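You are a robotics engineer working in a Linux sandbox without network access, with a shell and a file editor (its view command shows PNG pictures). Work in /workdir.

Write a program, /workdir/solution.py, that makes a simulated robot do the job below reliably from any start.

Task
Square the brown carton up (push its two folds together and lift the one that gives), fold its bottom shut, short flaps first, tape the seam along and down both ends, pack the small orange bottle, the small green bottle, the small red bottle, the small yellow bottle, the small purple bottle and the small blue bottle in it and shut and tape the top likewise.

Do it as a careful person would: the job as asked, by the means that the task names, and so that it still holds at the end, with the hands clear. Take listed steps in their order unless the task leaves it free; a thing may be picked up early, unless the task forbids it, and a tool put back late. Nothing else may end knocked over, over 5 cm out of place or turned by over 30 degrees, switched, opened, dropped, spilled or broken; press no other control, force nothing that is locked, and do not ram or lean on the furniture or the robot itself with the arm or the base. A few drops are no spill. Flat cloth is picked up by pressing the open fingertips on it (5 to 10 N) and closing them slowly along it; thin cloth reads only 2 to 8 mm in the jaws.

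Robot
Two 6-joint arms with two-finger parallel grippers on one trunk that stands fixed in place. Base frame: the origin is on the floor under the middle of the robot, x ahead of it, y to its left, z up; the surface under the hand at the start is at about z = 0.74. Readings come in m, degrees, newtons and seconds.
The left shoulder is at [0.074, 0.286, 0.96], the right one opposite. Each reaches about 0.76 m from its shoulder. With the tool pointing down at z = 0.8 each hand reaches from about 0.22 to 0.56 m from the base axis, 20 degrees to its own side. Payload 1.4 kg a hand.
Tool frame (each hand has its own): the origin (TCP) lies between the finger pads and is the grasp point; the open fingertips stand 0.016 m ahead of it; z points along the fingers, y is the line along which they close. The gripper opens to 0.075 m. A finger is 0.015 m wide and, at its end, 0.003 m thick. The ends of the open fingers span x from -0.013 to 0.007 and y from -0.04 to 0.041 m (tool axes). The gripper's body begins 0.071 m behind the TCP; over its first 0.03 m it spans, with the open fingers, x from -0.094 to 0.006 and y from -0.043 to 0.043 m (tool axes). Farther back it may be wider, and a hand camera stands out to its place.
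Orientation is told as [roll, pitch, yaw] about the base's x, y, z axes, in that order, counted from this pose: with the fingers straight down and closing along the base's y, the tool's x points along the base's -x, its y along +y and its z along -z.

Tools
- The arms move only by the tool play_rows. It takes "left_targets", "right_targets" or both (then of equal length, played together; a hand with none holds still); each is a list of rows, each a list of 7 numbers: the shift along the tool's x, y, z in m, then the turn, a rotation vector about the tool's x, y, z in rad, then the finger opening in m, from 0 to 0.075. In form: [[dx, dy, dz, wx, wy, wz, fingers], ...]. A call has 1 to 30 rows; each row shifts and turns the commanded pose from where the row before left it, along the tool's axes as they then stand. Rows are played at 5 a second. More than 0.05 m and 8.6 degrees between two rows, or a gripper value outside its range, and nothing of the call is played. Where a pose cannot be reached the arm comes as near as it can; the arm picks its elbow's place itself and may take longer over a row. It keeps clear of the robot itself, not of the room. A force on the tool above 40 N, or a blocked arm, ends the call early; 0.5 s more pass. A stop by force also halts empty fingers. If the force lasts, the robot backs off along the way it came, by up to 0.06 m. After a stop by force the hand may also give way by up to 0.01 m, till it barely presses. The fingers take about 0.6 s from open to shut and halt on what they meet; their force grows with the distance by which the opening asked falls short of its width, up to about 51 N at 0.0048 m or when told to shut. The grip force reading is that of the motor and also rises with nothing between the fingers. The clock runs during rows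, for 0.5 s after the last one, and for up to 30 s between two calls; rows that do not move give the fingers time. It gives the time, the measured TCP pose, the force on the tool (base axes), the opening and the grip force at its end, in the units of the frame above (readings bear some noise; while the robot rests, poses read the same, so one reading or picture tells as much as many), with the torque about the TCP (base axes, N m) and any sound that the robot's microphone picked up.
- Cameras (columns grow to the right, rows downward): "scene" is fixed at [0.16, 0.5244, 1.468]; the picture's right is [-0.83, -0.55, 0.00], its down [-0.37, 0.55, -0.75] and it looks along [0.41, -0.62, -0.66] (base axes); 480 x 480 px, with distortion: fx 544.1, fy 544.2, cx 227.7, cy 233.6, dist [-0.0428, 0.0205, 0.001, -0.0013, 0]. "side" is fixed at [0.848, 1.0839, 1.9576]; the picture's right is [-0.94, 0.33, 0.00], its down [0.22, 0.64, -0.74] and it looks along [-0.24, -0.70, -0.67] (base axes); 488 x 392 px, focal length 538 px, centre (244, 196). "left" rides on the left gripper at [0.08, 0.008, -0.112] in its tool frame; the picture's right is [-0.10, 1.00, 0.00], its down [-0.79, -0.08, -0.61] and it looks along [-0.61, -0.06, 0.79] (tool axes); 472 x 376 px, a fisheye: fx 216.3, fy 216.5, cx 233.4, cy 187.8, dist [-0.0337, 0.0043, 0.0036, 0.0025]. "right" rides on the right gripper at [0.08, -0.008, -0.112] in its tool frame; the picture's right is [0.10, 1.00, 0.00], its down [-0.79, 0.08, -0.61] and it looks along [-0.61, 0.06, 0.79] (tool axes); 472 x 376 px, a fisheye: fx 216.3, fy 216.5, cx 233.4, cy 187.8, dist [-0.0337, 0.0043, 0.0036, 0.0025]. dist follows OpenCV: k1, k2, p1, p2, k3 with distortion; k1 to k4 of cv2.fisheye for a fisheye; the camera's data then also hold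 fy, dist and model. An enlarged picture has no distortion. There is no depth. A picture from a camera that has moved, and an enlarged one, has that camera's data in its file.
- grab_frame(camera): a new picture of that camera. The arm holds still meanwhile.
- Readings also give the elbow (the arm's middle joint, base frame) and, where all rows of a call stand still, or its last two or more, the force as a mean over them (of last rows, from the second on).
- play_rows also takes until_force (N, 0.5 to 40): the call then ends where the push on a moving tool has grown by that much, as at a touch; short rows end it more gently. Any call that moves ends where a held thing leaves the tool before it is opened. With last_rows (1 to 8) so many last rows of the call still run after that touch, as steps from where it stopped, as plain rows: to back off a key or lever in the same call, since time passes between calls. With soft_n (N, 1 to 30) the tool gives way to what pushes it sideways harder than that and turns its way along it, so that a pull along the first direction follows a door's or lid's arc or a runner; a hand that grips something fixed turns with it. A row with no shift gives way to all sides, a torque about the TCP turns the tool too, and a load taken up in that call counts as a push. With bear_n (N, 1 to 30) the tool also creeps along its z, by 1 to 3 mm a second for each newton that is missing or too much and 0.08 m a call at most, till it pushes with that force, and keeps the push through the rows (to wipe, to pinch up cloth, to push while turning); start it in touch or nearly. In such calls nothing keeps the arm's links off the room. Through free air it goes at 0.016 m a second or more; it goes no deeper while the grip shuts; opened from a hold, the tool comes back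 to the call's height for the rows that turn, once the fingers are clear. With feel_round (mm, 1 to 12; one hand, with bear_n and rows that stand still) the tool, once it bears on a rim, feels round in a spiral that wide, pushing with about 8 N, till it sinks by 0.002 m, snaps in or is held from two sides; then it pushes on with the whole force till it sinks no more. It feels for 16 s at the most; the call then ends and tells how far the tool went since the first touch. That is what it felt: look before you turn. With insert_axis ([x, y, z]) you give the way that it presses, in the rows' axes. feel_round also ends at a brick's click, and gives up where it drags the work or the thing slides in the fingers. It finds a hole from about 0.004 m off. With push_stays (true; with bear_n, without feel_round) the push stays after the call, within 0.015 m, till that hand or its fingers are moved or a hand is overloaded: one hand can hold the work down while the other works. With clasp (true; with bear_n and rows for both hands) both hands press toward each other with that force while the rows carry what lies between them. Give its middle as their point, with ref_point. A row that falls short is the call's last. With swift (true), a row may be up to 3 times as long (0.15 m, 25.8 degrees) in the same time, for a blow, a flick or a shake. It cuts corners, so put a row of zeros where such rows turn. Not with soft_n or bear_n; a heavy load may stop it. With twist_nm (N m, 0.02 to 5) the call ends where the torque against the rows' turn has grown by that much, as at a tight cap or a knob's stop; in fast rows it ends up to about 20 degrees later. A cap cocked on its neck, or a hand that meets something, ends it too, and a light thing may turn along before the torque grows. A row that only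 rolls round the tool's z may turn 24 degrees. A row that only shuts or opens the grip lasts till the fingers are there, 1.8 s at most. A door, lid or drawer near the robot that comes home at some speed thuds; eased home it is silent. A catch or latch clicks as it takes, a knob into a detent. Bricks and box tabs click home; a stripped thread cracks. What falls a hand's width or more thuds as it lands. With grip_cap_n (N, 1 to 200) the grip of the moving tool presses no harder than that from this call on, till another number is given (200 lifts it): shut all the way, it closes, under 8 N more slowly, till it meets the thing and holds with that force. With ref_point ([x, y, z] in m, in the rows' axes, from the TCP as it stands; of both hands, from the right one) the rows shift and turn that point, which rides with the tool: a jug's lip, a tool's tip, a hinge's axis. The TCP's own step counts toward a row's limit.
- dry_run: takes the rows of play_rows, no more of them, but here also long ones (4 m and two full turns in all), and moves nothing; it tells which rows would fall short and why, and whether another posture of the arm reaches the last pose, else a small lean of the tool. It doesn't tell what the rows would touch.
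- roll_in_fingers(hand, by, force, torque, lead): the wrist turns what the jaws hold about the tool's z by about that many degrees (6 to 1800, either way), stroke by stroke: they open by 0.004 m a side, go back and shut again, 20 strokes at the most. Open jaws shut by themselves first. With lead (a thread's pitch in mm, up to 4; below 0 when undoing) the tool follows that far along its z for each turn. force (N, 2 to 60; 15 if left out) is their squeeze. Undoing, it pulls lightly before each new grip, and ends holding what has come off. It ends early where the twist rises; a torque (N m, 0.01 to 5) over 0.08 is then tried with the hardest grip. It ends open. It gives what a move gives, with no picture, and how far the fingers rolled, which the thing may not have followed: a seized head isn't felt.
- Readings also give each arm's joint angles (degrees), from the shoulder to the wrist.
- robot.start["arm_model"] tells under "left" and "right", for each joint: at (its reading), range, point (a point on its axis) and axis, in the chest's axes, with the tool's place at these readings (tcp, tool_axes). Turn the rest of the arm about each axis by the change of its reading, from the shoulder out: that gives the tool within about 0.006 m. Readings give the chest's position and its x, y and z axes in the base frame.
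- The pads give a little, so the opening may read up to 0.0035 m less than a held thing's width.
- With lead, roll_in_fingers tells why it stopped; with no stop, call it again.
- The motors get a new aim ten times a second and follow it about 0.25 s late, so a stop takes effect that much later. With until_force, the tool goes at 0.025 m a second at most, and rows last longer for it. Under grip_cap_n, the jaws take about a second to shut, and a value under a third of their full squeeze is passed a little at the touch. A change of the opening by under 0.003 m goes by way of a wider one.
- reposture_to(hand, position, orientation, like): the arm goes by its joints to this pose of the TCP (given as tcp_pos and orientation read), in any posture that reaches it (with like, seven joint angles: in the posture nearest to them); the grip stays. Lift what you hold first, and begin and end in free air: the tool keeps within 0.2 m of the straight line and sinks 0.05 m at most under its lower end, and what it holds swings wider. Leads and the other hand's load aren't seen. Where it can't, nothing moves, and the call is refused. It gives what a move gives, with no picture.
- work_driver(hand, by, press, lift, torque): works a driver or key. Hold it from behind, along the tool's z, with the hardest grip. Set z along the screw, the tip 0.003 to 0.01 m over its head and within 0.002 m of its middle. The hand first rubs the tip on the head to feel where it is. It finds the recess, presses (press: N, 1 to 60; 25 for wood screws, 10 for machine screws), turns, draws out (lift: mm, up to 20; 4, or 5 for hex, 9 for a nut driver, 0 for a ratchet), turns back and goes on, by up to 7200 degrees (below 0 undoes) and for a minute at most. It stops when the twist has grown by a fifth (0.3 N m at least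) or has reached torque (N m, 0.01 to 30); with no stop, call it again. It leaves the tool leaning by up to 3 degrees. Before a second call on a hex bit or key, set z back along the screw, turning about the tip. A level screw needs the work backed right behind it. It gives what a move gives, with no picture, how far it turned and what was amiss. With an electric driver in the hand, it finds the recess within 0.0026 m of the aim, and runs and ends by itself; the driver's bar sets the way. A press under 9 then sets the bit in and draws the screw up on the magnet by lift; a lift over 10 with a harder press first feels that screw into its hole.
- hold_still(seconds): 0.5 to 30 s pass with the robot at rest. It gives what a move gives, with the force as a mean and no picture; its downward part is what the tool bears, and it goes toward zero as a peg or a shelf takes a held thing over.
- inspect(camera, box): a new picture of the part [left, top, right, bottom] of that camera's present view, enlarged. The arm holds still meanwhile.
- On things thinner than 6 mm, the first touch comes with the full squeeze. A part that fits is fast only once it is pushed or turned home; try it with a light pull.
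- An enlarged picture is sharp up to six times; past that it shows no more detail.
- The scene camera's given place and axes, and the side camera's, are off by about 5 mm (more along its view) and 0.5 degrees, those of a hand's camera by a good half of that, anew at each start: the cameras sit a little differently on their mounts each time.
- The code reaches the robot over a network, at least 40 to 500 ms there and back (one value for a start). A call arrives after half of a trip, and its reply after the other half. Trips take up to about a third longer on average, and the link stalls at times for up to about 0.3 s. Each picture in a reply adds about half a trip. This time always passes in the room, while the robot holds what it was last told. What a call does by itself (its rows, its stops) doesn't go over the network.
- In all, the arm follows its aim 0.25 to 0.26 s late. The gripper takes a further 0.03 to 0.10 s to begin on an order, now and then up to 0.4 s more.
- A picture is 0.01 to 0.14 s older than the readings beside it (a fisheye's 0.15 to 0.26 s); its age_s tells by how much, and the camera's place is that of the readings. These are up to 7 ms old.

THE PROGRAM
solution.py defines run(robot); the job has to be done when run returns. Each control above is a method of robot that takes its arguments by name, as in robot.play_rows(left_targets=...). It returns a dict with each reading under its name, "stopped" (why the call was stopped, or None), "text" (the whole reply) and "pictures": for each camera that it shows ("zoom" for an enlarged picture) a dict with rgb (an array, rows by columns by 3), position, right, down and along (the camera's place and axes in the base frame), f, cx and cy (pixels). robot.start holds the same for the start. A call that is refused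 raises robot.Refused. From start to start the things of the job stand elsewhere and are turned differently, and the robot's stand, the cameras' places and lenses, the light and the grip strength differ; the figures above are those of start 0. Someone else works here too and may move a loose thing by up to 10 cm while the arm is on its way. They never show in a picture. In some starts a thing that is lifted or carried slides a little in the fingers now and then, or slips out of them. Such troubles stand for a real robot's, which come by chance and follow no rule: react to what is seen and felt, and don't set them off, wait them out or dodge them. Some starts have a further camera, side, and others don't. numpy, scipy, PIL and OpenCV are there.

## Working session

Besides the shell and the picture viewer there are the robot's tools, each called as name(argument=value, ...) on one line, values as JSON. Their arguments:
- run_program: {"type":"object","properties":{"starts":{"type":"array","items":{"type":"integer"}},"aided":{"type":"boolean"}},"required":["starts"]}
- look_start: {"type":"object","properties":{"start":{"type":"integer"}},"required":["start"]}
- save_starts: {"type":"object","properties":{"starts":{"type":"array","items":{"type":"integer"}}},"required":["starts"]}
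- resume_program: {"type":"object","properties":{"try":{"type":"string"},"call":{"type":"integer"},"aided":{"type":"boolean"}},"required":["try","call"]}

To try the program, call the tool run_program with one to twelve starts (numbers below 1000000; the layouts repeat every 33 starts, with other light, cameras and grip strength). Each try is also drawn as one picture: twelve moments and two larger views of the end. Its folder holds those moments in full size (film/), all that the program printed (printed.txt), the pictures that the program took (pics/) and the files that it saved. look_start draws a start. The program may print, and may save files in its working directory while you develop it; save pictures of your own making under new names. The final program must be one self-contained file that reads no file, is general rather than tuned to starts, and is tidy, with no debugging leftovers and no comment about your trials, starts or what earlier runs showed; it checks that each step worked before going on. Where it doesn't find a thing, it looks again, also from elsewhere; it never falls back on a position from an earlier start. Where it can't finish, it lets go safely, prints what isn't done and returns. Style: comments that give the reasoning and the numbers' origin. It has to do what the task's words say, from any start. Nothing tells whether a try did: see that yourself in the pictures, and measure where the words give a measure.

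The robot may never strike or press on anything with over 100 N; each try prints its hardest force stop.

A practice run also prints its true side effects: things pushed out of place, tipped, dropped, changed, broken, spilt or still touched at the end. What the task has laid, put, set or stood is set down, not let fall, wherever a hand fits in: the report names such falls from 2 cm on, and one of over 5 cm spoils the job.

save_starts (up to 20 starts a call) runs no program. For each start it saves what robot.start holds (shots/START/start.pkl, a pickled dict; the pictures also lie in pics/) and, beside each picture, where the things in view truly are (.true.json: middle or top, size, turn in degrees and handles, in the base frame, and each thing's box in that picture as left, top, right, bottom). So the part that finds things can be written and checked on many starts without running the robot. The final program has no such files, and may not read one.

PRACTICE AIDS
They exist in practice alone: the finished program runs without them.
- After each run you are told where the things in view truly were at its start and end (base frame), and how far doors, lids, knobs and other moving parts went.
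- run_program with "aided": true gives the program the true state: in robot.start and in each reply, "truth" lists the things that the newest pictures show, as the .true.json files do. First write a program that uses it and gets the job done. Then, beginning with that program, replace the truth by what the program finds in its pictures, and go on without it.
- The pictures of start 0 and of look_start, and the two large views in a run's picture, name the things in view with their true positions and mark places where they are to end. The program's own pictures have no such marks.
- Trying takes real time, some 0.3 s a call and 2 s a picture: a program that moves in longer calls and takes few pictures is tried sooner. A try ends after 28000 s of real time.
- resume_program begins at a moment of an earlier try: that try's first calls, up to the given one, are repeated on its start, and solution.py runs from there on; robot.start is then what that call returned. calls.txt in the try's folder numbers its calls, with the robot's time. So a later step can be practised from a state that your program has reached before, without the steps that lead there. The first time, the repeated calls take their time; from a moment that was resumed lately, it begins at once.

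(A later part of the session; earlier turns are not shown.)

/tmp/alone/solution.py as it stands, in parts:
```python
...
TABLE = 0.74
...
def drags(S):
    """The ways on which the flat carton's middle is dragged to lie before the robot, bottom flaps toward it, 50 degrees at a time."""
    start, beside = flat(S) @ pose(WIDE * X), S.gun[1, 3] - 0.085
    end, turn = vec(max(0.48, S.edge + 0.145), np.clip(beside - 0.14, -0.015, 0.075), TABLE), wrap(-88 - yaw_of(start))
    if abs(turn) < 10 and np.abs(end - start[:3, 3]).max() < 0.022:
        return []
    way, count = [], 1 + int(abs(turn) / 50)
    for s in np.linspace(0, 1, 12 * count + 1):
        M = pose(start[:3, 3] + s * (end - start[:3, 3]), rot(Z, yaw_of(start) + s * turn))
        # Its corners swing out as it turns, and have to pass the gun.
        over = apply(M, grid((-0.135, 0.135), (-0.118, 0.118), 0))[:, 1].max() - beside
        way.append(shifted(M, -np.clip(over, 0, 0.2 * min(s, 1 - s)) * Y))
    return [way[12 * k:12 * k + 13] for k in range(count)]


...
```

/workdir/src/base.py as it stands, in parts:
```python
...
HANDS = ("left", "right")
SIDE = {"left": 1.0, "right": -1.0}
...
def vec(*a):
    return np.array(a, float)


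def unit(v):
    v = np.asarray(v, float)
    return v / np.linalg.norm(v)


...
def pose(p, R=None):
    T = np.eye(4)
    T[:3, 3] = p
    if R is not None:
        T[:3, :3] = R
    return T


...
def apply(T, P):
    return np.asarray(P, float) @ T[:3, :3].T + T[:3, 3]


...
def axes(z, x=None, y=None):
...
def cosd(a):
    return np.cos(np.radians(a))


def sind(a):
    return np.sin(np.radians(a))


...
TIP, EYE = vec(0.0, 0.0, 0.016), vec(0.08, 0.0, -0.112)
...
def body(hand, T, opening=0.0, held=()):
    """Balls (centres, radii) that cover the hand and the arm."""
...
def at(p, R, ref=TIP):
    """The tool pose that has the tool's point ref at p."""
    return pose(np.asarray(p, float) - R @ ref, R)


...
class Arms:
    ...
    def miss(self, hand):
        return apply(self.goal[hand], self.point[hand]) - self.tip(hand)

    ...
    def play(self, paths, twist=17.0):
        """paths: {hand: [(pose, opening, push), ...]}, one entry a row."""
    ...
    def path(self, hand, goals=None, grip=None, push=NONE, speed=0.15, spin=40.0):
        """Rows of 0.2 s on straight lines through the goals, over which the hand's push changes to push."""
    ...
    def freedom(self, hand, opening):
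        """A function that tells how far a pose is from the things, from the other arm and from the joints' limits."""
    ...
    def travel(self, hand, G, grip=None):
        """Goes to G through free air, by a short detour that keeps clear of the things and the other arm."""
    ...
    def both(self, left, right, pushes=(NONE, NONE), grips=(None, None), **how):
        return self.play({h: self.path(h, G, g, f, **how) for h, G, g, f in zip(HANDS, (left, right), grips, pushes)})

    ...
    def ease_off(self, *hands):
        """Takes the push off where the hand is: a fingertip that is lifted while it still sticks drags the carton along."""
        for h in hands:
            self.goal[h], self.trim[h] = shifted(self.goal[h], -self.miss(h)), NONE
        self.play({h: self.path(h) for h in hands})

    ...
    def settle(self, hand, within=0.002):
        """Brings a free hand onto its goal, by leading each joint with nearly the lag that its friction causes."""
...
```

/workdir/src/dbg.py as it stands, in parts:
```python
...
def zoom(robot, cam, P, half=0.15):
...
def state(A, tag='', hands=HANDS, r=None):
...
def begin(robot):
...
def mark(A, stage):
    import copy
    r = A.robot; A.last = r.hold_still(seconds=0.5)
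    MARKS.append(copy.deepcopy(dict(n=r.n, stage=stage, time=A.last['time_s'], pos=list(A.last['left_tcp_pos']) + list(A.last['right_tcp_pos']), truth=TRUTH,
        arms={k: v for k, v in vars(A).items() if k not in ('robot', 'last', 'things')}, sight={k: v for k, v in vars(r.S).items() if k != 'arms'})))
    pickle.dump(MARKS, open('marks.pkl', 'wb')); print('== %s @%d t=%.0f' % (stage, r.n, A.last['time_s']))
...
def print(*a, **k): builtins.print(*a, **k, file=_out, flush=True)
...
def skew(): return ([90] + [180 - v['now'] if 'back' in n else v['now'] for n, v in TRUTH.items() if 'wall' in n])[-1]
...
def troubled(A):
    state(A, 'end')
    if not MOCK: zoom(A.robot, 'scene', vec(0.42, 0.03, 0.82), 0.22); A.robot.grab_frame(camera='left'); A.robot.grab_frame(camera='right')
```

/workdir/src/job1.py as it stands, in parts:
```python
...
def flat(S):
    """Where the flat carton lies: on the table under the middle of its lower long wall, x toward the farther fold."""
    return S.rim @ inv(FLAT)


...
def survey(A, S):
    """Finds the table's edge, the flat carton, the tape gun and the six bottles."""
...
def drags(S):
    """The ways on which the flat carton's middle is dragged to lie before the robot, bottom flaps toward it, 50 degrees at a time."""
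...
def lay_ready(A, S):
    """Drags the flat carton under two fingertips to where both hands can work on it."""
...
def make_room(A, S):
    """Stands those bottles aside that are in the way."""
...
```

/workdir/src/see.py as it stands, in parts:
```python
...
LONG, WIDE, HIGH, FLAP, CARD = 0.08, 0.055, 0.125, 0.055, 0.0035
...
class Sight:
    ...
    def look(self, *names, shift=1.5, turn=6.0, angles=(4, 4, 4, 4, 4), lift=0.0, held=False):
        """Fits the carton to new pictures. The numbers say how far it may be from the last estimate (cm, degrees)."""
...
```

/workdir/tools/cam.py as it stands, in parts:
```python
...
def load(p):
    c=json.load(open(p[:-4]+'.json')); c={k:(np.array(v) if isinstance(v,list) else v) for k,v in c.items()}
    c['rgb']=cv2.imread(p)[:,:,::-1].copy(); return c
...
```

```bash
cd /workdir; cat > src/e20.py <<'EOF'


def fold_pose(F, hand, lean, up=0.0, out=0.0, flip=1):
    """Closed fingertips against a fold, closing direction in the lean's plane."""
    s = SIDE[hand]; inward = s * F[:3, 0]
    p = apply(F, vec(-LONG if s > 0 else LONG + 2 * WIDE, 0, 0.003 + up)) - (0.002 + out) * inward
    return at(p, axes(sind(lean) * inward - cosd(lean) * Z, x=flip * F[:3, 1]))
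def show(A, tag):
    state(A, tag + ' th=%.1f' % skew())
def trial(A, S, leans, ups, forces, later=None):
    for h, l in zip(HANDS, leans): A.travel(h, fold_pose(flat(S), h, l, 0.04, 0.02), 0)
    S.look(*HANDS, angles=np.zeros(5)); F = flat(S)
    A.both(*(fold_pose(F, h, l, 0.015, 0.014) for h, l in zip(HANDS, leans)), speed=0.06)
    for h in HANDS: A.settle(h, 0.003)
    A.both(*(fold_pose(F, h, l, 0, 0.014) for h, l in zip(HANDS, leans)), (-2 * Z, -2 * Z), speed=0.02); show(A, 'down')
    dz = {h: -A.miss(h)[2] for h in HANDS}
    def go(leans, ups, f, down=0.0, speed=0.03):
        P = [fold_pose(F, h, l, u + dz[h]) for h, l, u in zip(HANDS, leans, ups)]; d = unit(apply(P[1], TIP) - apply(P[0], TIP))
        A.play({h: A.path(h, T, None, SIDE[h] * f * d - (down if u == 0 else 0) * Z, speed=speed, spin=15) for h, T, u in zip(HANDS, P, ups)}, 19); show(A, 'L%s U%s F%d' % (leans, ups, f))
    go(leans, (0, 0), 6, 0.5); go(leans, (0, 0), 14, 0.5); go(leans, ups, 14, 0.5)
    if later: leans = later; go(leans, ups, 14)
    for f in forces:
        go(leans, ups, f)
        if skew() > 25: break
    zoom(A.robot, 'scene', vec(0.48, 0.06, 0.8), 0.22)
    go(leans, ups, 8); go((50, 50), (0, 0), 8); A.ease_off(*HANDS)
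    A.both(*(fold_pose(F, h, 50, 0.05, 0.03) for h in HANDS), speed=0.06); show(A, 'off')
def run(robot):
    robot, A, S, first = begin(robot)
    try:
        if not first:
            survey(A, S); make_room(A, S); lay_ready(A, S); mark(A, '1push')
        print('room', [A.freedom(h, 0)(fold_pose(flat(S), h, 50)).round(3) for h in HANDS])
        trial(A, S, (50, 50), (0, 0.03), (20, 24, 27, 30))
        trial(A, S, (50, 50), (0.05, 0.05), (20, 25, 29, 32, 35), (68, 68))
    except Exception:
        import traceback; print('CRASH', traceback.format_exc()); troubled(A)
EOF
tools/mk base.py see.py dbg.py job1.py job2.py e20.py; cd tools; time python3 mock.py 26 2>&1 | tail -40 | cut -c1-200; grep -h "^== [12]" ../runs/0[56]*_start{26,0,3,9,12}/out.txt | head -12
```

```text
   limit left [-10.  47. 109.  33.  41. 167.] 1push L(50, 50) U(0, 0) F14 th=2.0
   limit right [  16.   46.  112.    5.   42. -158.] 1push L(50, 50) U(0, 0) F14 th=2.0
   call 85 after L(50, 50) U(0, 0) F14 th=2.0: arms, plate, things [176.  84. -10.]
   limit left [-10.  41. 108.  42.  38. 165.] 1push L(50, 50) U(0.05, 0.05) F14 th=2.0
   limit right [  16.   40.  113.   10.   40. -158.] 1push L(50, 50) U(0.05, 0.05) F14 th=2.0
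   call 86 after L(50, 50) U(0.05, 0.05) F14 th=2.0: arms, plate, things [189.  73. -21.]
   limit left [-14.  53. 100.  56.  25. 149.] 1push L(68, 68) U(0.05, 0.05) F14 th=2.0
   limit right [  12.   46.  116.   -6.   24. -154.] 1push L(68, 68) U(0.05, 0.05) F14 th=2.0
   call 87 after L(68, 68) U(0.05, 0.05) F14 th=2.0: arms, plate, things [185.  73. -18.]
   limit left [-14.  53. 100.  56.  25. 149.] 1push L(68, 68) U(0.05, 0.05) F20 th=2.0
   limit right [  12.   46.  116.   -6.   24. -154.] 1push L(68, 68) U(0.05, 0.05) F20 th=2.0
   twist 88 18 1push L(68, 68) U(0.05, 0.05) F20 th=2.0
   call 88 after L(68, 68) U(0.05, 0.05) F20 th=2.0: arms, plate, things [162.  73.  -8.]
   limit left [-14.  53. 100.  56.  25. 149.] 1push L(68, 68) U(0.05, 0.05) F25 th=2.0
   limit right [  12.   46.  116.   -6.   24. -154.] 1push L(68, 68) U(0.05, 0.05) F25 th=2.0
   twist 89 21 1push L(68, 68) U(0.05, 0.05) F25 th=2.0
   call 89 after L(68, 68) U(0.05, 0.05) F25 th=2.0: arms, plate, things [150.  73.  -5.]
   limit left [-14.  53. 100.  56.  25. 149.] 1push L(68, 68) U(0.05, 0.05) F29 th=2.0
   limit right [  12.   46.  116.   -6.   24. -154.] 1push L(68, 68) U(0.05, 0.05) F29 th=2.0
   twist 90 23 1push L(68, 68) U(0.05, 0.05) F29 th=2.0
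   call 90 after L(68, 68) U(0.05, 0.05) F29 th=2.0: arms, plate, things [144.  72.  -8.]
   limit left [-14.  53. 100.  56.  25. 149.] 1push L(68, 68) U(0.05, 0.05) F32 th=2.0
   limit right [  12.   46.  116.   -6.   24. -154.] 1push L(68, 68) U(0.05, 0.05) F32 th=2.0
   twist 91 25 1push L(68, 68) U(0.05, 0.05) F32 th=2.0
   call 91 after L(68, 68) U(0.05, 0.05) F32 th=2.0: arms, plate, things [138.  72.  -9.]
   limit left [-14.  53. 100.  56.  25. 149.] 1push L(68, 68) U(0.05, 0.05) F35 th=2.0
   limit right [  12.   46.  116.   -6.   24. -154.] 1push L(68, 68) U(0.05, 0.05) F35 th=2.0
   twist 93 23 1push L(68, 68) U(0.05, 0.05) F35 th=2.0
   call 93 after L(68, 68) U(0.05, 0.05) F35 th=2.0: arms, plate, things [144.  72. -21.]
   limit left [-10.  48. 109.  32.  41. 167.] 1push L(68, 68) U(0.05, 0.05) F8 th=2.0
   limit right [  16.   47.  112.    4.   42. -158.] 1push L(68, 68) U(0.05, 0.05) F8 th=2.0
   call 94 after L(68, 68) U(0.05, 0.05) F8 th=2.0: arms, plate, things [216.  77. -26.]
   limit left [-10.  48. 109.  32.  41. 167.] 1push L(50, 50) U(0, 0) F8 th=2.0
   limit right [  16.   47.  112.    4.   42. -158.] 1push L(50, 50) U(0, 0) F8 th=2.0
   call 95 after L(50, 50) U(0, 0) F8 th=2.0: arms, plate, things [234.  81. -24.]
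   limit left [-11.  47. 109.  35.  41. 166.] 1push L(50, 50) U(0, 0) F8 th=2.0
   limit right [  12.   38.  112.   17.   41. -164.] 1push L(50, 50) U(0, 0) F8 th=2.0
   call 96 after L(50, 50) U(0, 0) F8 th=2.0: arms, plate, things [290.  85. -19.]
(20 5) 1push(0 0)
mock 26 ok 164 s 90 calls, cpu 13
== 1make_room @16 t=32
== 2lay_ready @58 t=112
== 1make_room @16 t=32
== 2lay_ready @58 t=111
== 1make_room @16 t=30
== 2lay_ready @59 t=110
== 1square_up @16 t=32
== 1raised @226 t=430
== 2shut @262 t=533
== 1square_up @16 t=32
== 1raised @106 t=190
== 2shut @143 t=295
real	0m13.336s
user	0m13.050s
sys	0m0.385s
```

```bash
cd /workdir; python3 - <<'EOF'
import json,glob
for s in range(33):
    T={}
    for f in glob.glob('shots/%d/pics/*.true.json'%s):
        for t in json.load(open(f))['things']: T[t['name']]=t
    c=T.get('brown carton')
    b=sorted([(round(v['centre'][0],2),round(v['centre'][1],2)) for n,v in T.items() if 'bottle' in n],key=lambda p:-p[1])
    print(s,c and c['centre'][:2],c and round(c['yaw']),b)
EOF
```

```text
0 [0.419, 0.122] -71 [(0.48, -0.14), (0.39, -0.16), (0.56, -0.21), (0.37, -0.27), (0.64, -0.29), (0.52, -0.32)]
1 [0.386, 0.049] -97 [(0.24, -0.18), (0.36, -0.19), (0.43, -0.23), (0.51, -0.24), (0.29, -0.28), (0.34, -0.42)]
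2 [0.439, 0.024] -16 [(0.32, -0.14), (0.53, -0.17), (0.37, -0.22), (0.45, -0.28), (0.56, -0.37), (0.36, -0.43)]
3 [0.443, 0.08] -65 [(0.64, 0.0), (0.37, -0.15), (0.55, -0.16), (0.34, -0.22), (0.56, -0.28), (0.45, -0.31)]
4 None None [(0.31, -0.15), (0.4, -0.16), (0.5, -0.19), (0.35, -0.29), (0.57, -0.3), (0.44, -0.37)]
5 [0.481, 0.116] -89 [(0.68, 0.02), (0.71, -0.16), (0.63, -0.16), (0.49, -0.24), (0.41, -0.31), (0.64, -0.32)]
6 [0.39, 0.059] -106 [(0.58, -0.06), (0.32, -0.2), (0.45, -0.23), (0.54, -0.31), (0.45, -0.33), (0.32, -0.4)]
7 [0.516, 0.222] -89 [(0.54, -0.03), (0.62, -0.04), (0.59, -0.11), (0.73, -0.12), (0.48, -0.14), (0.52, -0.23)]
8 [0.412, 0.066] -88 [(0.47, -0.17), (0.58, -0.19), (0.39, -0.21), (0.5, -0.25), (0.41, -0.33), (0.29, -0.36)]
9 [0.476, 0.033] -53 [(0.63, -0.19), (0.49, -0.22), (0.57, -0.26), (0.36, -0.27), (0.5, -0.37), (0.6, -0.4)]
10 [0.536, 0.027] -130 [(0.38, -0.21), (0.56, -0.26), (0.45, -0.33), (0.58, -0.33), (0.38, -0.37), (0.29, -0.39)]
11 [0.43, 0.057] -48 [(0.28, -0.13), (0.61, -0.15), (0.41, -0.18), (0.55, -0.23), (0.43, -0.27), (0.31, -0.33)]
12 [0.403, 0.099] -119 [(0.51, -0.15), (0.26, -0.19), (0.38, -0.19), (0.49, -0.24), (0.25, -0.27), (0.45, -0.36)]
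13 [0.433, 0.014] -113 [(0.5, -0.19), (0.38, -0.2), (0.64, -0.2), (0.44, -0.27), (0.45, -0.34), (0.57, -0.35)]
14 [0.396, -0.028] -2 [(0.45, -0.22), (0.53, -0.29), (0.35, -0.33), (0.64, -0.36), (0.52, -0.38), (0.36, -0.46)]
15 [0.398, 0.033] -108 [(0.5, -0.17), (0.58, -0.18), (0.45, -0.25), (0.32, -0.26), (0.42, -0.33), (0.52, -0.36)]
16 [0.422, -0.027] -123 [(0.37, -0.26), (0.29, -0.28), (0.45, -0.34), (0.35, -0.34), (0.55, -0.39), (0.35, -0.47)]
17 [0.475, 0.127] -65 [(0.69, -0.05), (0.47, -0.12), (0.56, -0.18), (0.41, -0.2), (0.49, -0.26), (0.61, -0.28)]
18 [0.435, 0.188] -104 [(0.62, 0.07), (0.59, -0.06), (0.48, -0.1), (0.36, -0.12), (0.57, -0.15), (0.52, -0.26)]
19 [0.447, 0.135] -85 [(0.51, -0.13), (0.44, -0.14), (0.33, -0.15), (0.58, -0.18), (0.54, -0.24), (0.33, -0.25)]
20 [0.483, 0.171] -53 [(0.67, -0.04), (0.54, -0.09), (0.65, -0.16), (0.38, -0.17), (0.49, -0.21), (0.46, -0.31)]
21 [0.488, 0.151] -53 [(0.48, -0.08), (0.45, -0.17), (0.54, -0.18), (0.62, -0.21), (0.65, -0.28), (0.43, -0.28)]
22 [0.332, 0.123] -118 [(0.53, -0.07), (0.35, -0.12), (0.24, -0.15), (0.46, -0.17), (0.39, -0.21), (0.41, -0.33)]
23 [0.424, 0.034] -53 [(0.62, -0.18), (0.36, -0.19), (0.51, -0.19), (0.56, -0.29), (0.45, -0.3), (0.36, -0.3)]
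24 [0.372, 0.133] -76 [(0.58, -0.12), (0.3, -0.14), (0.45, -0.17), (0.34, -0.23), (0.57, -0.23), (0.4, -0.34)]
25 [0.483, 0.126] -89 [(0.72, -0.04), (0.47, -0.11), (0.64, -0.15), (0.59, -0.25), (0.46, -0.27), (0.63, -0.32)]
26 [0.453, 0.131] -90 [(0.48, -0.1), (0.37, -0.14), (0.57, -0.19), (0.45, -0.2), (0.42, -0.27), (0.36, -0.3)]
27 [0.424, 0.072] -60 [(0.55, -0.12), (0.34, -0.14), (0.48, -0.15), (0.25, -0.17), (0.43, -0.24), (0.31, -0.3)]
28 [0.488, 0.019] -84 [(0.68, -0.13), (0.54, -0.21), (0.36, -0.23), (0.65, -0.26), (0.43, -0.32), (0.51, -0.34)]
29 [0.514, 0.057] -109 [(0.65, -0.04), (0.44, -0.16), (0.35, -0.18), (0.59, -0.2), (0.37, -0.27), (0.51, -0.34)]
30 None None [(0.59, -0.06), (0.47, -0.09), (0.6, -0.12), (0.44, -0.19), (0.69, -0.2), (0.58, -0.25)]
31 None None [(0.56, -0.03), (0.68, -0.12), (0.51, -0.13), (0.65, -0.2), (0.42, -0.21), (0.52, -0.23)]
32 [0.353, 0.202] -70 [(0.57, 0.06), (0.53, -0.1), (0.3, -0.12), (0.39, -0.13), (0.46, -0.21), (0.47, -0.3)]
```

```bash
cd /workdir; sed -i 's/flip=1)/flip=-1)/' src/e20.py; cat >> src/e20.py <<'EOF'
_busy = busy
def busy(S):
    ways = drags(S); F = ways[-1][-1] @ pose(-WIDE * X) if ways else flat(S)
    return [np.concatenate(p) for p in zip(_busy(S), body('right', fold_pose(F, 'right', 50, 0, 0.02)), body('right', fold_pose(F, 'right', 68, 0.04)))]
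EOF
tools/mk base.py see.py dbg.py job1.py job2.py e20.py; cd tools; python3 mock.py 10 2>&1 | tail -40 | cut -c1-200
```

```text
   call 51 after gripped blue: arms, plate, things [ 483.   14. 1000.]
   call 55 after down: arms, plate, things [508.  13.  13.]
   call 57 after down: arms, plate, things [377.  13.  47.]
room [array([-0.041, -0.001,  0.187,  0.152]), array([-0.001, -0.001,  0.175,  0.153])]
   call 76 after 1push: arms, plate, things [ 41.  69. -13.]
   call 80 after 1push: arms, plate, things [291.  60. -36.]
   call 81 after 1push: arms, plate, things [298.  56. -45.]
   call 82 after down th=2.0: arms, plate, things [222.  59. -40.]
   call 83 after L(50, 50) U(0, 0) F6 th=2.0: arms, plate, things [169.  59. -33.]
   call 84 after L(50, 50) U(0, 0) F14 th=2.0: arms, plate, things [172.  61. -26.]
   call 85 after L(50, 50) U(0, 0.03) F14 th=2.0: arms, plate, things [135.  64. -24.]
   twist 86 19 1push L(50, 50) U(0, 0.03) F20 th=2.0
   call 86 after L(50, 50) U(0, 0.03) F20 th=2.0: arms, plate, things [112.  64. -16.]
   twist 87 21 1push L(50, 50) U(0, 0.03) F24 th=2.0
   call 87 after L(50, 50) U(0, 0.03) F24 th=2.0: arms, plate, things [104.  64. -13.]
   twist 88 24 1push L(50, 50) U(0, 0.03) F27 th=2.0
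   call 88 after L(50, 50) U(0, 0.03) F27 th=2.0: arms, plate, things [ 98.  63. -14.]
   twist 90 22 1push L(50, 50) U(0, 0.03) F30 th=2.0
   call 90 after L(50, 50) U(0, 0.03) F30 th=2.0: arms, plate, things [104.  64. -30.]
   call 91 after L(50, 50) U(0, 0.03) F8 th=2.0: arms, plate, things [210.  57. -32.]
   call 92 after L(50, 50) U(0, 0) F8 th=2.0: arms, plate, things [228.  57. -36.]
   call 93 after L(50, 50) U(0, 0) F8 th=2.0: arms, plate, things [284.  62. -22.]
   call 94 after off th=2.0: arms, plate, things [320.  68. -20.]
   call 98 after off th=2.0: arms, plate, things [291.  60. -36.]
   call 99 after off th=2.0: arms, plate, things [298.  56. -45.]
   call 100 after down th=2.0: arms, plate, things [222.  59. -40.]
   call 101 after L(50, 50) U(0, 0) F6 th=2.0: arms, plate, things [169.  59. -33.]
   call 102 after L(50, 50) U(0, 0) F14 th=2.0: arms, plate, things [173.  61. -26.]
   call 103 after L(50, 50) U(0.05, 0.05) F14 th=2.0: arms, plate, things [182.  57. -24.]
   call 104 after L(68, 68) U(0.05, 0.05) F14 th=2.0: arms, plate, things [173.  56. -23.]
   call 105 after L(68, 68) U(0.05, 0.05) F20 th=2.0: arms, plate, things [149.  56. -21.]
   call 106 after L(68, 68) U(0.05, 0.05) F25 th=2.0: arms, plate, things [131.  56. -19.]
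   call 107 after L(68, 68) U(0.05, 0.05) F29 th=2.0: arms, plate, things [118.  56. -15.]
   twist 108 18 1push L(68, 68) U(0.05, 0.05) F32 th=2.0
   call 110 after L(68, 68) U(0.05, 0.05) F35 th=2.0: arms, plate, things [118.  56. -26.]
   call 111 after L(68, 68) U(0.05, 0.05) F8 th=2.0: arms, plate, things [210.  57. -41.]
   call 112 after L(50, 50) U(0, 0) F8 th=2.0: arms, plate, things [228.  58. -44.]
   call 113 after L(50, 50) U(0, 0) F8 th=2.0: arms, plate, things [284.  62. -22.]
(21 8) 1push(4 5)
mock 10 ok 170 s 102 calls, cpu 13
```

```bash
cd /workdir; python3 - <<'EOF'
import json,glob
for s in range(33):
    T={}
    for f in glob.glob('shots/%d/pics/*.true.json'%s):
        for t in json.load(open(f))['things']: T[t['name']]=t
    g=T.get('blue tape gun'); print(s, g and g['centre'][:2], g and round(g['yaw']), end=' | ')
EOF
echo; cd tools; nproc; for n in 5 7 26 18 20 25; do (python3 mock.py $n 2>&1 | grep "^room\|^mock\|Trouble" | sed "s/^/$n /" ) & done; wait
```

```text
0 None None | 1 None None | 2 None None | 3 [0.522, 0.313] 7 | 4 None None | 5 None None | 6 None None | 7 None None | 8 None None | 9 None None | 10 [0.479, 0.251] 4 | 11 None None | 12 None None | 13 None None | 14 [0.443, 0.252] -1 | 15 None None | 16 [0.459, 0.237] 7 | 17 None None | 18 None None | 19 None None | 20 None None | 21 None None | 22 None None | 23 None None | 24 None None | 25 None None | 26 None None | 27 None None | 28 None None | 29 [0.515, 0.308] 10 | 30 None None | 31 None None | 32 None None | 
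2
5 room [array([-0.035, -0.001,  0.503,  0.153]), array([-0.001, -0.001,  0.468,  0.155])]
5 mock 5 ok 198 s 113 calls, cpu 56
20 room [array([-0.039, -0.001,  0.183,  0.153]), array([-0.001, -0.001,  0.183,  0.156])]
20 mock 20 ok 207 s 124 calls, cpu 58
18 room [array([-0.039, -0.001,  0.191,  0.153]), array([-0.001, -0.001,  0.182,  0.156])]
18 mock 18 ok 230 s 143 calls, cpu 64
7 room [array([-0.036, -0.001,  0.198,  0.048]), array([-0.001, -0.001,  0.192,  0.019])]
7 mock 7 ok 233 s 166 calls, cpu 64
25 room [array([-0.037, -0.001,  0.199,  0.016]), array([-0.001, -0.001,  0.193, -0.031])]
25 mock 25 ok 222 s 162 calls, cpu 66
26 room [array([-0.03 , -0.001,  0.506,  0.154]), array([-0.001, -0.001,  0.46 ,  0.158])]
26 mock 26 ok 174 s 100 calls, cpu 70
```

```bash
cd /workdir; python3 - <<'EOF'
import pickle,glob
out={}
for p in sorted(glob.glob('runs/0[56]*_start*/marks.pkl')):
    n=int(p.split('start')[1].split('/')[0].split('_')[0])%33
    if n in out: continue
    try: M=pickle.load(open(p,'rb'))
    except Exception: continue
    for m in M:
        s=m['sight']
        if s.get('gun') is not None and s.get('edge'):
            out[n]=(round(s['edge'],2),s['gun'][:2,3].round(2).tolist()); break
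for n in sorted(out): print(n,out[n],end=' | ')
EOF
```

```text
0 (np.float64(0.3), [0.52, 0.34]) | 1 (np.float64(0.23), [0.46, 0.29]) | 2 (np.float64(0.26), [0.31, 0.27]) | 3 (np.float64(0.31), [0.53, 0.32]) | 4 (np.float64(0.32), [0.55, 0.35]) | 5 (np.float64(0.35), [0.55, 0.36]) | 6 (np.float64(0.25), [0.45, 0.28]) | 7 (np.float64(0.4), [0.65, 0.45]) | 8 (np.float64(0.25), [0.43, 0.29]) | 9 (np.float64(0.3), [0.51, 0.22]) | 10 (np.float64(0.26), [0.49, 0.25]) | 11 (np.float64(0.25), [0.47, 0.32]) | 12 (np.float64(0.24), [0.41, 0.31]) | 13 (np.float64(0.3), [0.51, 0.28]) | 14 (np.float64(0.25), [0.44, 0.25]) | 15 (np.float64(0.26), [0.46, 0.26]) | 16 (np.float64(0.26), [0.46, 0.24]) | 17 (np.float64(0.35), [0.55, 0.34]) | 18 (np.float64(0.31), [0.52, 0.41]) | 19 (np.float64(0.25), [0.49, 0.36]) | 20 (np.float64(0.31), [0.5, 0.4]) | 21 (np.float64(0.35), [0.58, 0.4]) | 22 (np.float64(0.25), [0.44, 0.39]) | 23 (np.float64(0.3), [0.49, 0.34]) | 24 (np.float64(0.25), [0.46, 0.33]) | 25 (np.float64(0.42), [0.58, 0.36]) | 26 (np.float64(0.3), [0.54, 0.31]) | 27 (np.float64(0.25), [0.51, 0.39]) | 28 (np.float64(0.3), [0.53, 0.27]) | 29 (np.float64(0.29), [0.52, 0.31]) | 30 (np.float64(0.35), [0.54, 0.4]) | 31 (np.float64(0.35), [0.57, 0.43]) | 32 (np.float64(0.25), [0.48, 0.41]) | 
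```

```bash
cd /workdir; sed -i 's/np.clip(beside - 0.14, -0.015, 0.075)/np.clip(beside - 0.14, -0.015, 0.03)/' solution.py; grep -c "0.015, 0.03), TABLE" solution.py
```

```text
1
```

run_program(starts=[20,27,5,23], aided=true)

```text
start 20: the program ran to its end; ended at 79 s after 47 calls; force stops 0; side effects: none; picture: runs/069_start20/film.png
truly, at the start (base frame, m): brown carton middle [0.483, 0.171, 0.742], turned -53.0 degrees; small orange bottle middle [0.457, -0.311, 0.793], turned -27.0 degrees; brown carton inside top [0.438, 0.136, 0.798], turned -53.0 degrees; small green bottle middle [0.488, -0.21, 0.793], turned 100.0 degrees; small red bottle middle [0.537, -0.085, 0.793], turned 12.0 degrees; small yellow bottle middle [0.651, -0.164, 0.793], turned 178.0 degrees; small purple bottle middle [0.384, -0.172, 0.793], turned 128.0 degrees; small blue bottle middle [0.669, -0.036, 0.793], turned -130.0 degrees; brown carton left bottom flap middle [0.399, 0.138, 0.748], turned to 0.0 degrees (shut 90.0, open 0.0); brown carton front bottom flap middle [0.411, 0.116, 0.742], turned to 0.0 degrees (shut 90.0, open 0.0); brown carton back bottom flap middle [0.478, 0.028, 0.749], turned to 0.0 degrees (shut 90.0, open 0.0); brown carton left wall middle [0.468, 0.191, 0.748], turned to 2.0 degrees (shut 90.0, open 0.0); brown carton back wall middle [0.55, 0.083, 0.749], turned to 178.0 degrees (shut 90.0, open 0.0); brown carton left top flap middle [0.537, 0.243, 0.748], turned to 0.0 degrees (shut 90.0, open 0.0); brown carton front top flap middle [0.556, 0.226, 0.742], turned to 0.0 degrees (shut 90.0, open 0.0); brown carton back top flap middle [0.622, 0.138, 0.749], turned to 0.0 degrees (shut 90.0, open 0.0)
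truly, at the end (base frame, m): brown carton middle [0.483, 0.171, 0.742], turned -53.0 degrees; small orange bottle middle [0.457, -0.311, 0.793], turned -27.0 degrees; brown carton inside top [0.438, 0.136, 0.798], turned -53.0 degrees; small green bottle middle [0.491, -0.127, 0.761], turned 8.0 degrees; small red bottle middle [0.537, -0.085, 0.793], turned 12.0 degrees; small yellow bottle middle [0.651, -0.164, 0.793], turned 178.0 degrees; small purple bottle middle [0.338, -0.304, 0.793], turned 107.0 degrees; small blue bottle middle [0.669, -0.036, 0.793], turned -130.0 degrees; folded blue t-shirt middle [0.445, 0.665, 0.771], turned -179.0 degrees; brown carton right bottom flap middle [0.496, 0.011, 0.744], turned to -0.0 degrees (shut 90.0, open 0.0); brown carton back bottom flap middle [0.478, 0.028, 0.749], turned to 0.0 degrees (shut 90.0, open 0.0); folded white t-shirt middle [0.451, 0.66, 0.75], turned 179.0 degrees; brown carton back wall middle [0.55, 0.083, 0.749], turned to 178.0 degrees (shut 90.0, open 0.0)
truly, parts that move: brown carton left bottom flap turns from 90 (shut) to 0 (open) degrees: 0 at the start, 0 to 0 on the way, 0 at the end; brown carton front bottom flap turns from 90 (shut) to 0 (open) degrees: 0 at the start, 0 to 0 on the way, 0 at the end; brown carton back bottom flap turns from 90 (shut) to 0 (open) degrees: 0 at the start, 0 to 0 on the way, 0 at the end; brown carton left wall turns from 90 (shut) to 0 (open) degrees: 2 at the start, 2 to 2 on the way, 2 at the end; brown carton back wall turns from 90 (shut) to 0 (open) degrees: 178 at the start, 178 to 178 on the way, 178 at the end; brown carton left top flap turns from 90 (shut) to 0 (open) degrees: 0 at the start, 0 to 0 on the way, 0 at the end; brown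 carton front top flap turns from 90 (shut) to 0 (open) degrees: 0 at the start, 0 to 0 on the way, 0 at the end; brown carton back top flap turns from 90 (shut) to 0 (open) degrees: 0 at the start, 0 to 0 on the way, 0 at the end

start 27: the program ran to its end; ended at 281 s after 142 calls; force stops 1, the hardest at 40 N; side effects: none; picture: runs/069_start27/film.png
truly, at the start (base frame, m): brown carton middle [0.424, 0.072, 0.742], turned -60.0 degrees; small orange bottle middle [0.311, -0.305, 0.793], turned -48.0 degrees; brown carton inside top [0.375, 0.044, 0.798], turned -60.0 degrees; small green bottle middle [0.476, -0.148, 0.793], turned -81.0 degrees; small red bottle middle [0.432, -0.244, 0.793], turned 23.0 degrees; small yellow bottle middle [0.342, -0.138, 0.793], turned -94.0 degrees; small purple bottle middle [0.547, -0.125, 0.793], turned -35.0 degrees; small blue bottle middle [0.254, -0.173, 0.793], turned -20.0 degrees; brown carton left bottom flap middle [0.336, 0.051, 0.748], turned to 0.0 degrees (shut 90.0, open 0.0); brown carton front bottom flap middle [0.345, 0.027, 0.742], turned to 0.0 degrees (shut 90.0, open 0.0); brown carton back bottom flap middle [0.4, -0.068, 0.749], turned to 0.0 degrees (shut 90.0, open 0.0); brown carton left wall middle [0.412, 0.094, 0.748], turned to 2.0 degrees (shut 90.0, open 0.0); brown carton back wall middle [0.479, -0.023, 0.749], turned to 178.0 degrees (shut 90.0, open 0.0); brown carton left top flap middle [0.488, 0.137, 0.748], turned to 0.0 degrees (shut 90.0, open 0.0); brown carton front top flap middle [0.503, 0.117, 0.742], turned to 0.0 degrees (shut 90.0, open 0.0); brown carton back top flap middle [0.558, 0.021, 0.749], turned to 0.0 degrees (shut 90.0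, open 0.0)
truly, at the end (base frame, m): brown carton middle [0.472, 0.074, 0.742], turned -90.0 degrees; small orange bottle middle [0.311, -0.305, 0.793], turned -48.0 degrees; brown carton inside top [0.416, 0.073, 0.798], turned -90.0 degrees; small green bottle middle [0.562, -0.381, 0.793], turned -110.0 degrees; small red bottle middle [0.481, -0.376, 0.793], turned 5.0 degrees; small yellow bottle middle [0.438, -0.33, 0.793], turned -127.0 degrees; small purple bottle middle [0.395, -0.388, 0.793], turned -40.0 degrees; small blue bottle middle [0.381, -0.311, 0.793], turned -102.0 degrees; brown carton left wall middle [0.472, 0.099, 0.748], turned to 2.0 degrees (shut 90.0, open 0.0); brown carton right wall middle [0.473, -0.061, 0.744], turned to 2.0 degrees (shut 90.0, open 0.0); brown carton back wall middle [0.473, -0.036, 0.749], turned to 178.0 degrees (shut 90.0, open 0.0); brown carton left top flap middle [0.559, 0.1, 0.748], turned to 0.0 degrees (shut 90.0, open 0.0); brown carton left bottom flap middle [0.385, 0.098, 0.748], turned to 0.0 degrees (shut 90.0, open 0.0); brown carton right bottom flap middle [0.386, -0.062, 0.744], turned to 0.0 degrees (shut 90.0, open 0.0); brown carton front top flap middle [0.563, 0.075, 0.742], turned to 0.2 degrees (shut 90.0, open 0.0); brown carton front bottom flap middle [0.381, 0.073, 0.742], turned to 0.1 degrees (shut 90.0, open 0.0)
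truly, parts that move: brown carton left bottom flap turns from 90 (shut) to 0 (open) degrees: 0 at the start, 0 to 0 on the way, 0 at the end; brown carton front bottom flap turns from 90 (shut) to 0 (open) degrees: 0 at the start, 0 to 0.1 on the way, 0.1 at the end; brown carton back bottom flap turns from 90 (shut) to 0 (open) degrees: 0 at the start, 0 to 0 on the way, 0 at the end; brown carton left wall turns from 90 (shut) to 0 (open) degrees: 2 at the start, 2 to 2 on the way, 2 at the end; brown carton back wall turns from 90 (shut) to 0 (open) degrees: 178 at the start, 178 to 178 on the way, 178 at the end; brown carton left top flap turns from 90 (shut) to 0 (open) degrees: 0 at the start, 0 to 0 on the way, 0 at the end; brown carton front top flap turns from 90 (shut) to 0 (open) degrees: 0 at the start, 0 to 0.2 on the way, 0.2 at the end; brown carton back top flap turns from 90 (shut) to 0 (open) degrees: 0 at the start, 0 to 0 on the way, 0 at the end

start 5: the program ran to its end; ended at 252 s after 167 calls; force stops 0; side effects: none; picture: runs/069_start5/film.png
truly, at the start (base frame, m): brown carton middle [0.481, 0.116, 0.742], turned -89.0 degrees; small orange bottle middle [0.412, -0.312, 0.793], turned -34.0 degrees; brown carton inside top [0.425, 0.115, 0.798], turned -89.0 degrees; small green bottle middle [0.491, -0.244, 0.793], turned -158.0 degrees; small red bottle middle [0.644, -0.321, 0.793], turned 69.0 degrees; small yellow bottle middle [0.715, -0.163, 0.793], turned 74.0 degrees; small purple bottle middle [0.632, -0.158, 0.793], turned 142.0 degrees; small blue bottle middle [0.678, 0.016, 0.793], turned -94.0 degrees; brown carton front bottom flap middle [0.39, 0.114, 0.742], turned to 0.0 degrees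 (shut 90.0, open 0.0); brown carton back bottom flap middle [0.393, 0.004, 0.749], turned to 0.0 degrees (shut 90.0, open 0.0); brown carton left bottom flap middle [0.394, 0.139, 0.748], turned to 0.0 degrees (shut 90.0, open 0.0); brown carton left wall middle [0.481, 0.141, 0.748], turned to 2.0 degrees (shut 90.0, open 0.0); brown carton back wall middle [0.483, 0.006, 0.749], turned to 178.0 degrees (shut 90.0, open 0.0); brown carton left top flap middle [0.568, 0.142, 0.748], turned to 0.0 degrees (shut 90.0, open 0.0); brown carton front top flap middle [0.572, 0.117, 0.742], turned to 0.0 degrees (shut 90.0, open 0.0); brown carton back top flap middle [0.574, 0.008, 0.749], turned to 0.0 degrees (shut 90.0, open 0.0)
truly, at the end (base frame, m): brown carton middle [0.473, 0.116, 0.742], turned -87.0 degrees; small orange bottle middle [0.412, -0.312, 0.793], turned -34.0 degrees; brown carton inside top [0.416, 0.113, 0.798], turned -87.0 degrees; small green bottle middle [0.484, -0.35, 0.793], turned -173.0 degrees; small red bottle middle [0.573, -0.366, 0.793], turned 63.0 degrees; small yellow bottle middle [0.511, -0.414, 0.793], turned 48.0 degrees; small purple bottle middle [0.409, -0.397, 0.793], turned 113.0 degrees; small blue bottle middle [0.47, -0.282, 0.793], turned -121.0 degrees; brown carton left wall middle [0.471, 0.142, 0.748], turned to 2.0 degrees (shut 90.0, open 0.0); brown carton left top flap middle [0.558, 0.147, 0.748], turned to 0.0 degrees (shut 90.0, open 0.0); brown carton left bottom flap middle [0.384, 0.136, 0.748], turned to 0.1 degrees (shut 90.0, open 0.0); brown carton right wall middle [0.481, -0.019, 0.744], turned to 2.0 degrees (shut 90.0, open 0.0); brown carton front top flap middle [0.563, 0.122, 0.742], turned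 to 0.2 degrees (shut 90.0, open 0.0); brown carton front bottom flap middle [0.382, 0.111, 0.742], turned to 0.1 degrees (shut 90.0, open 0.0); brown carton back wall middle [0.479, 0.007, 0.749], turned to 178.0 degrees (shut 90.0, open 0.0); brown carton right bottom flap middle [0.394, -0.023, 0.744], turned to -0.0 degrees (shut 90.0, open 0.0)
truly, parts that move: brown carton front bottom flap turns from 90 (shut) to 0 (open) degrees: 0 at the start, 0 to 0.1 on the way, 0.1 at the end; brown carton back bottom flap turns from 90 (shut) to 0 (open) degrees: 0 at the start, 0 to 0 on the way, 0 at the end; brown carton left bottom flap turns from 90 (shut) to 0 (open) degrees: 0 at the start, 0 to 0.1 on the way, 0.1 at the end; brown carton left wall turns from 90 (shut) to 0 (open) degrees: 2 at the start, 2 to 2 on the way, 2 at the end; brown carton back wall turns from 90 (shut) to 0 (open) degrees: 178 at the start, 178 to 178 on the way, 178 at the end; brown carton left top flap turns from 90 (shut) to 0 (open) degrees: 0 at the start, 0 to 0 on the way, 0 at the end; brown carton front top flap turns from 90 (shut) to 0 (open) degrees: 0 at the start, 0 to 0.3 on the way, 0.2 at the end; brown carton back top flap turns from 90 (shut) to 0 (open) degrees: 0 at the start, 0 to 0 on the way, 0 at the end

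start 23: the program ran to its end; ended at 193 s after 109 calls; force stops 1, the hardest at 40 N; side effects: order carton is still touched; picture: runs/069_start23/film.png
truly, at the start (base frame, m): brown carton middle [0.424, 0.034, 0.742], turned -53.0 degrees; small orange bottle middle [0.363, -0.188, 0.793], turned 73.0 degrees; brown carton inside top [0.379, -0.001, 0.798], turned -53.0 degrees; small green bottle middle [0.564, -0.294, 0.793], turned -107.0 degrees; small red bottle middle [0.446, -0.299, 0.793], turned 27.0 degrees; small yellow bottle middle [0.616, -0.185, 0.793], turned 51.0 degrees; small purple bottle middle [0.36, -0.305, 0.793], turned -89.0 degrees; small blue bottle middle [0.508, -0.191, 0.793], turned -171.0 degrees; brown carton left bottom flap middle [0.339, 0.001, 0.748], turned to 0.0 degrees (shut 90.0, open 0.0); brown carton front bottom flap middle [0.351, -0.022, 0.742], turned to 0.0 degrees (shut 90.0, open 0.0); brown carton left wall middle [0.408, 0.054, 0.748], turned to 2.0 degrees (shut 90.0, open 0.0); brown carton back bottom flap middle [0.418, -0.109, 0.749], turned to 0.0 degrees (shut 90.0, open 0.0); brown carton left top flap middle [0.478, 0.106, 0.748], turned to 0.0 degrees (shut 90.0, open 0.0); brown carton back wall middle [0.49, -0.054, 0.749], turned to 178.0 degrees (shut 90.0, open 0.0); brown carton front top flap middle [0.496, 0.089, 0.742], turned to 0.0 degrees (shut 90.0, open 0.0); brown carton back top flap middle [0.563, 0.001, 0.749], turned to 0.0 degrees (shut 90.0, open 0.0)
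truly, at the end (base frame, m): brown carton middle [0.476, 0.083, 0.742], turned -85.0 degrees; small orange bottle middle [0.385, -0.367, 0.793], turned 40.0 degrees; brown carton inside top [0.42, 0.078, 0.798], turned -85.0 degrees; small green bottle middle [0.566, -0.363, 0.793], turned -114.0 degrees; small red bottle middle [0.446, -0.299, 0.793], turned 27.0 degrees; small yellow bottle middle [0.43, -0.402, 0.793], turned 23.0 degrees; small purple bottle middle [0.36, -0.305, 0.793], turned -89.0 degrees; small blue bottle middle [0.492, -0.366, 0.793], turned 165.0 degrees; brown carton left wall middle [0.474, 0.108, 0.748], turned to 2.0 degrees (shut 90.0, open 0.0); brown carton right wall middle [0.488, -0.052, 0.744], turned to 2.0 degrees (shut 90.0, open 0.0); brown carton back wall middle [0.486, -0.027, 0.749], turned to 178.0 degrees (shut 90.0, open 0.0); brown carton left top flap middle [0.561, 0.116, 0.748], turned to 0.0 degrees (shut 90.0, open 0.0); brown carton left bottom flap middle [0.388, 0.1, 0.748], turned to 0.0 degrees (shut 90.0, open 0.0); brown carton right top flap middle [0.575, -0.044, 0.744], turned to -0.0 degrees (shut 90.0, open 0.0); brown carton right bottom flap middle [0.402, -0.059, 0.744], turned to 0.0 degrees (shut 90.0, open 0.0); brown carton front top flap middle [0.567, 0.091, 0.742], turned to 0.1 degrees (shut 90.0, open 0.0)
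truly, parts that move: brown carton left bottom flap turns from 90 (shut) to 0 (open) degrees: 0 at the start, 0 to 0 on the way, 0 at the end; brown carton front bottom flap turns from 90 (shut) to 0 (open) degrees: 0 at the start, 0 to 0.1 on the way, 0.1 at the end; brown carton left wall turns from 90 (shut) to 0 (open) degrees: 2 at the start, 2 to 2 on the way, 2 at the end; brown carton back bottom flap turns from 90 (shut) to 0 (open) degrees: 0 at the start, 0 to 0 on the way, 0 at the end; brown carton left top flap turns from 90 (shut) to 0 (open) degrees: 0 at the start, 0 to 0 on the way, 0 at the end; brown carton back wall turns from 90 (shut) to 0 (open) degrees: 178 at the start, 178 to 178 on the way, 178 at the end; brown carton front top flap turns from 90 (shut) to 0 (open) degrees: 0 at the start, 0 to 0.1 on the way, 0.1 at the end; brown carton back top flap turns from 90 (shut) to 0 (open) degrees: 0 at the start, 0 to 0 on the way, 0 at the end
```

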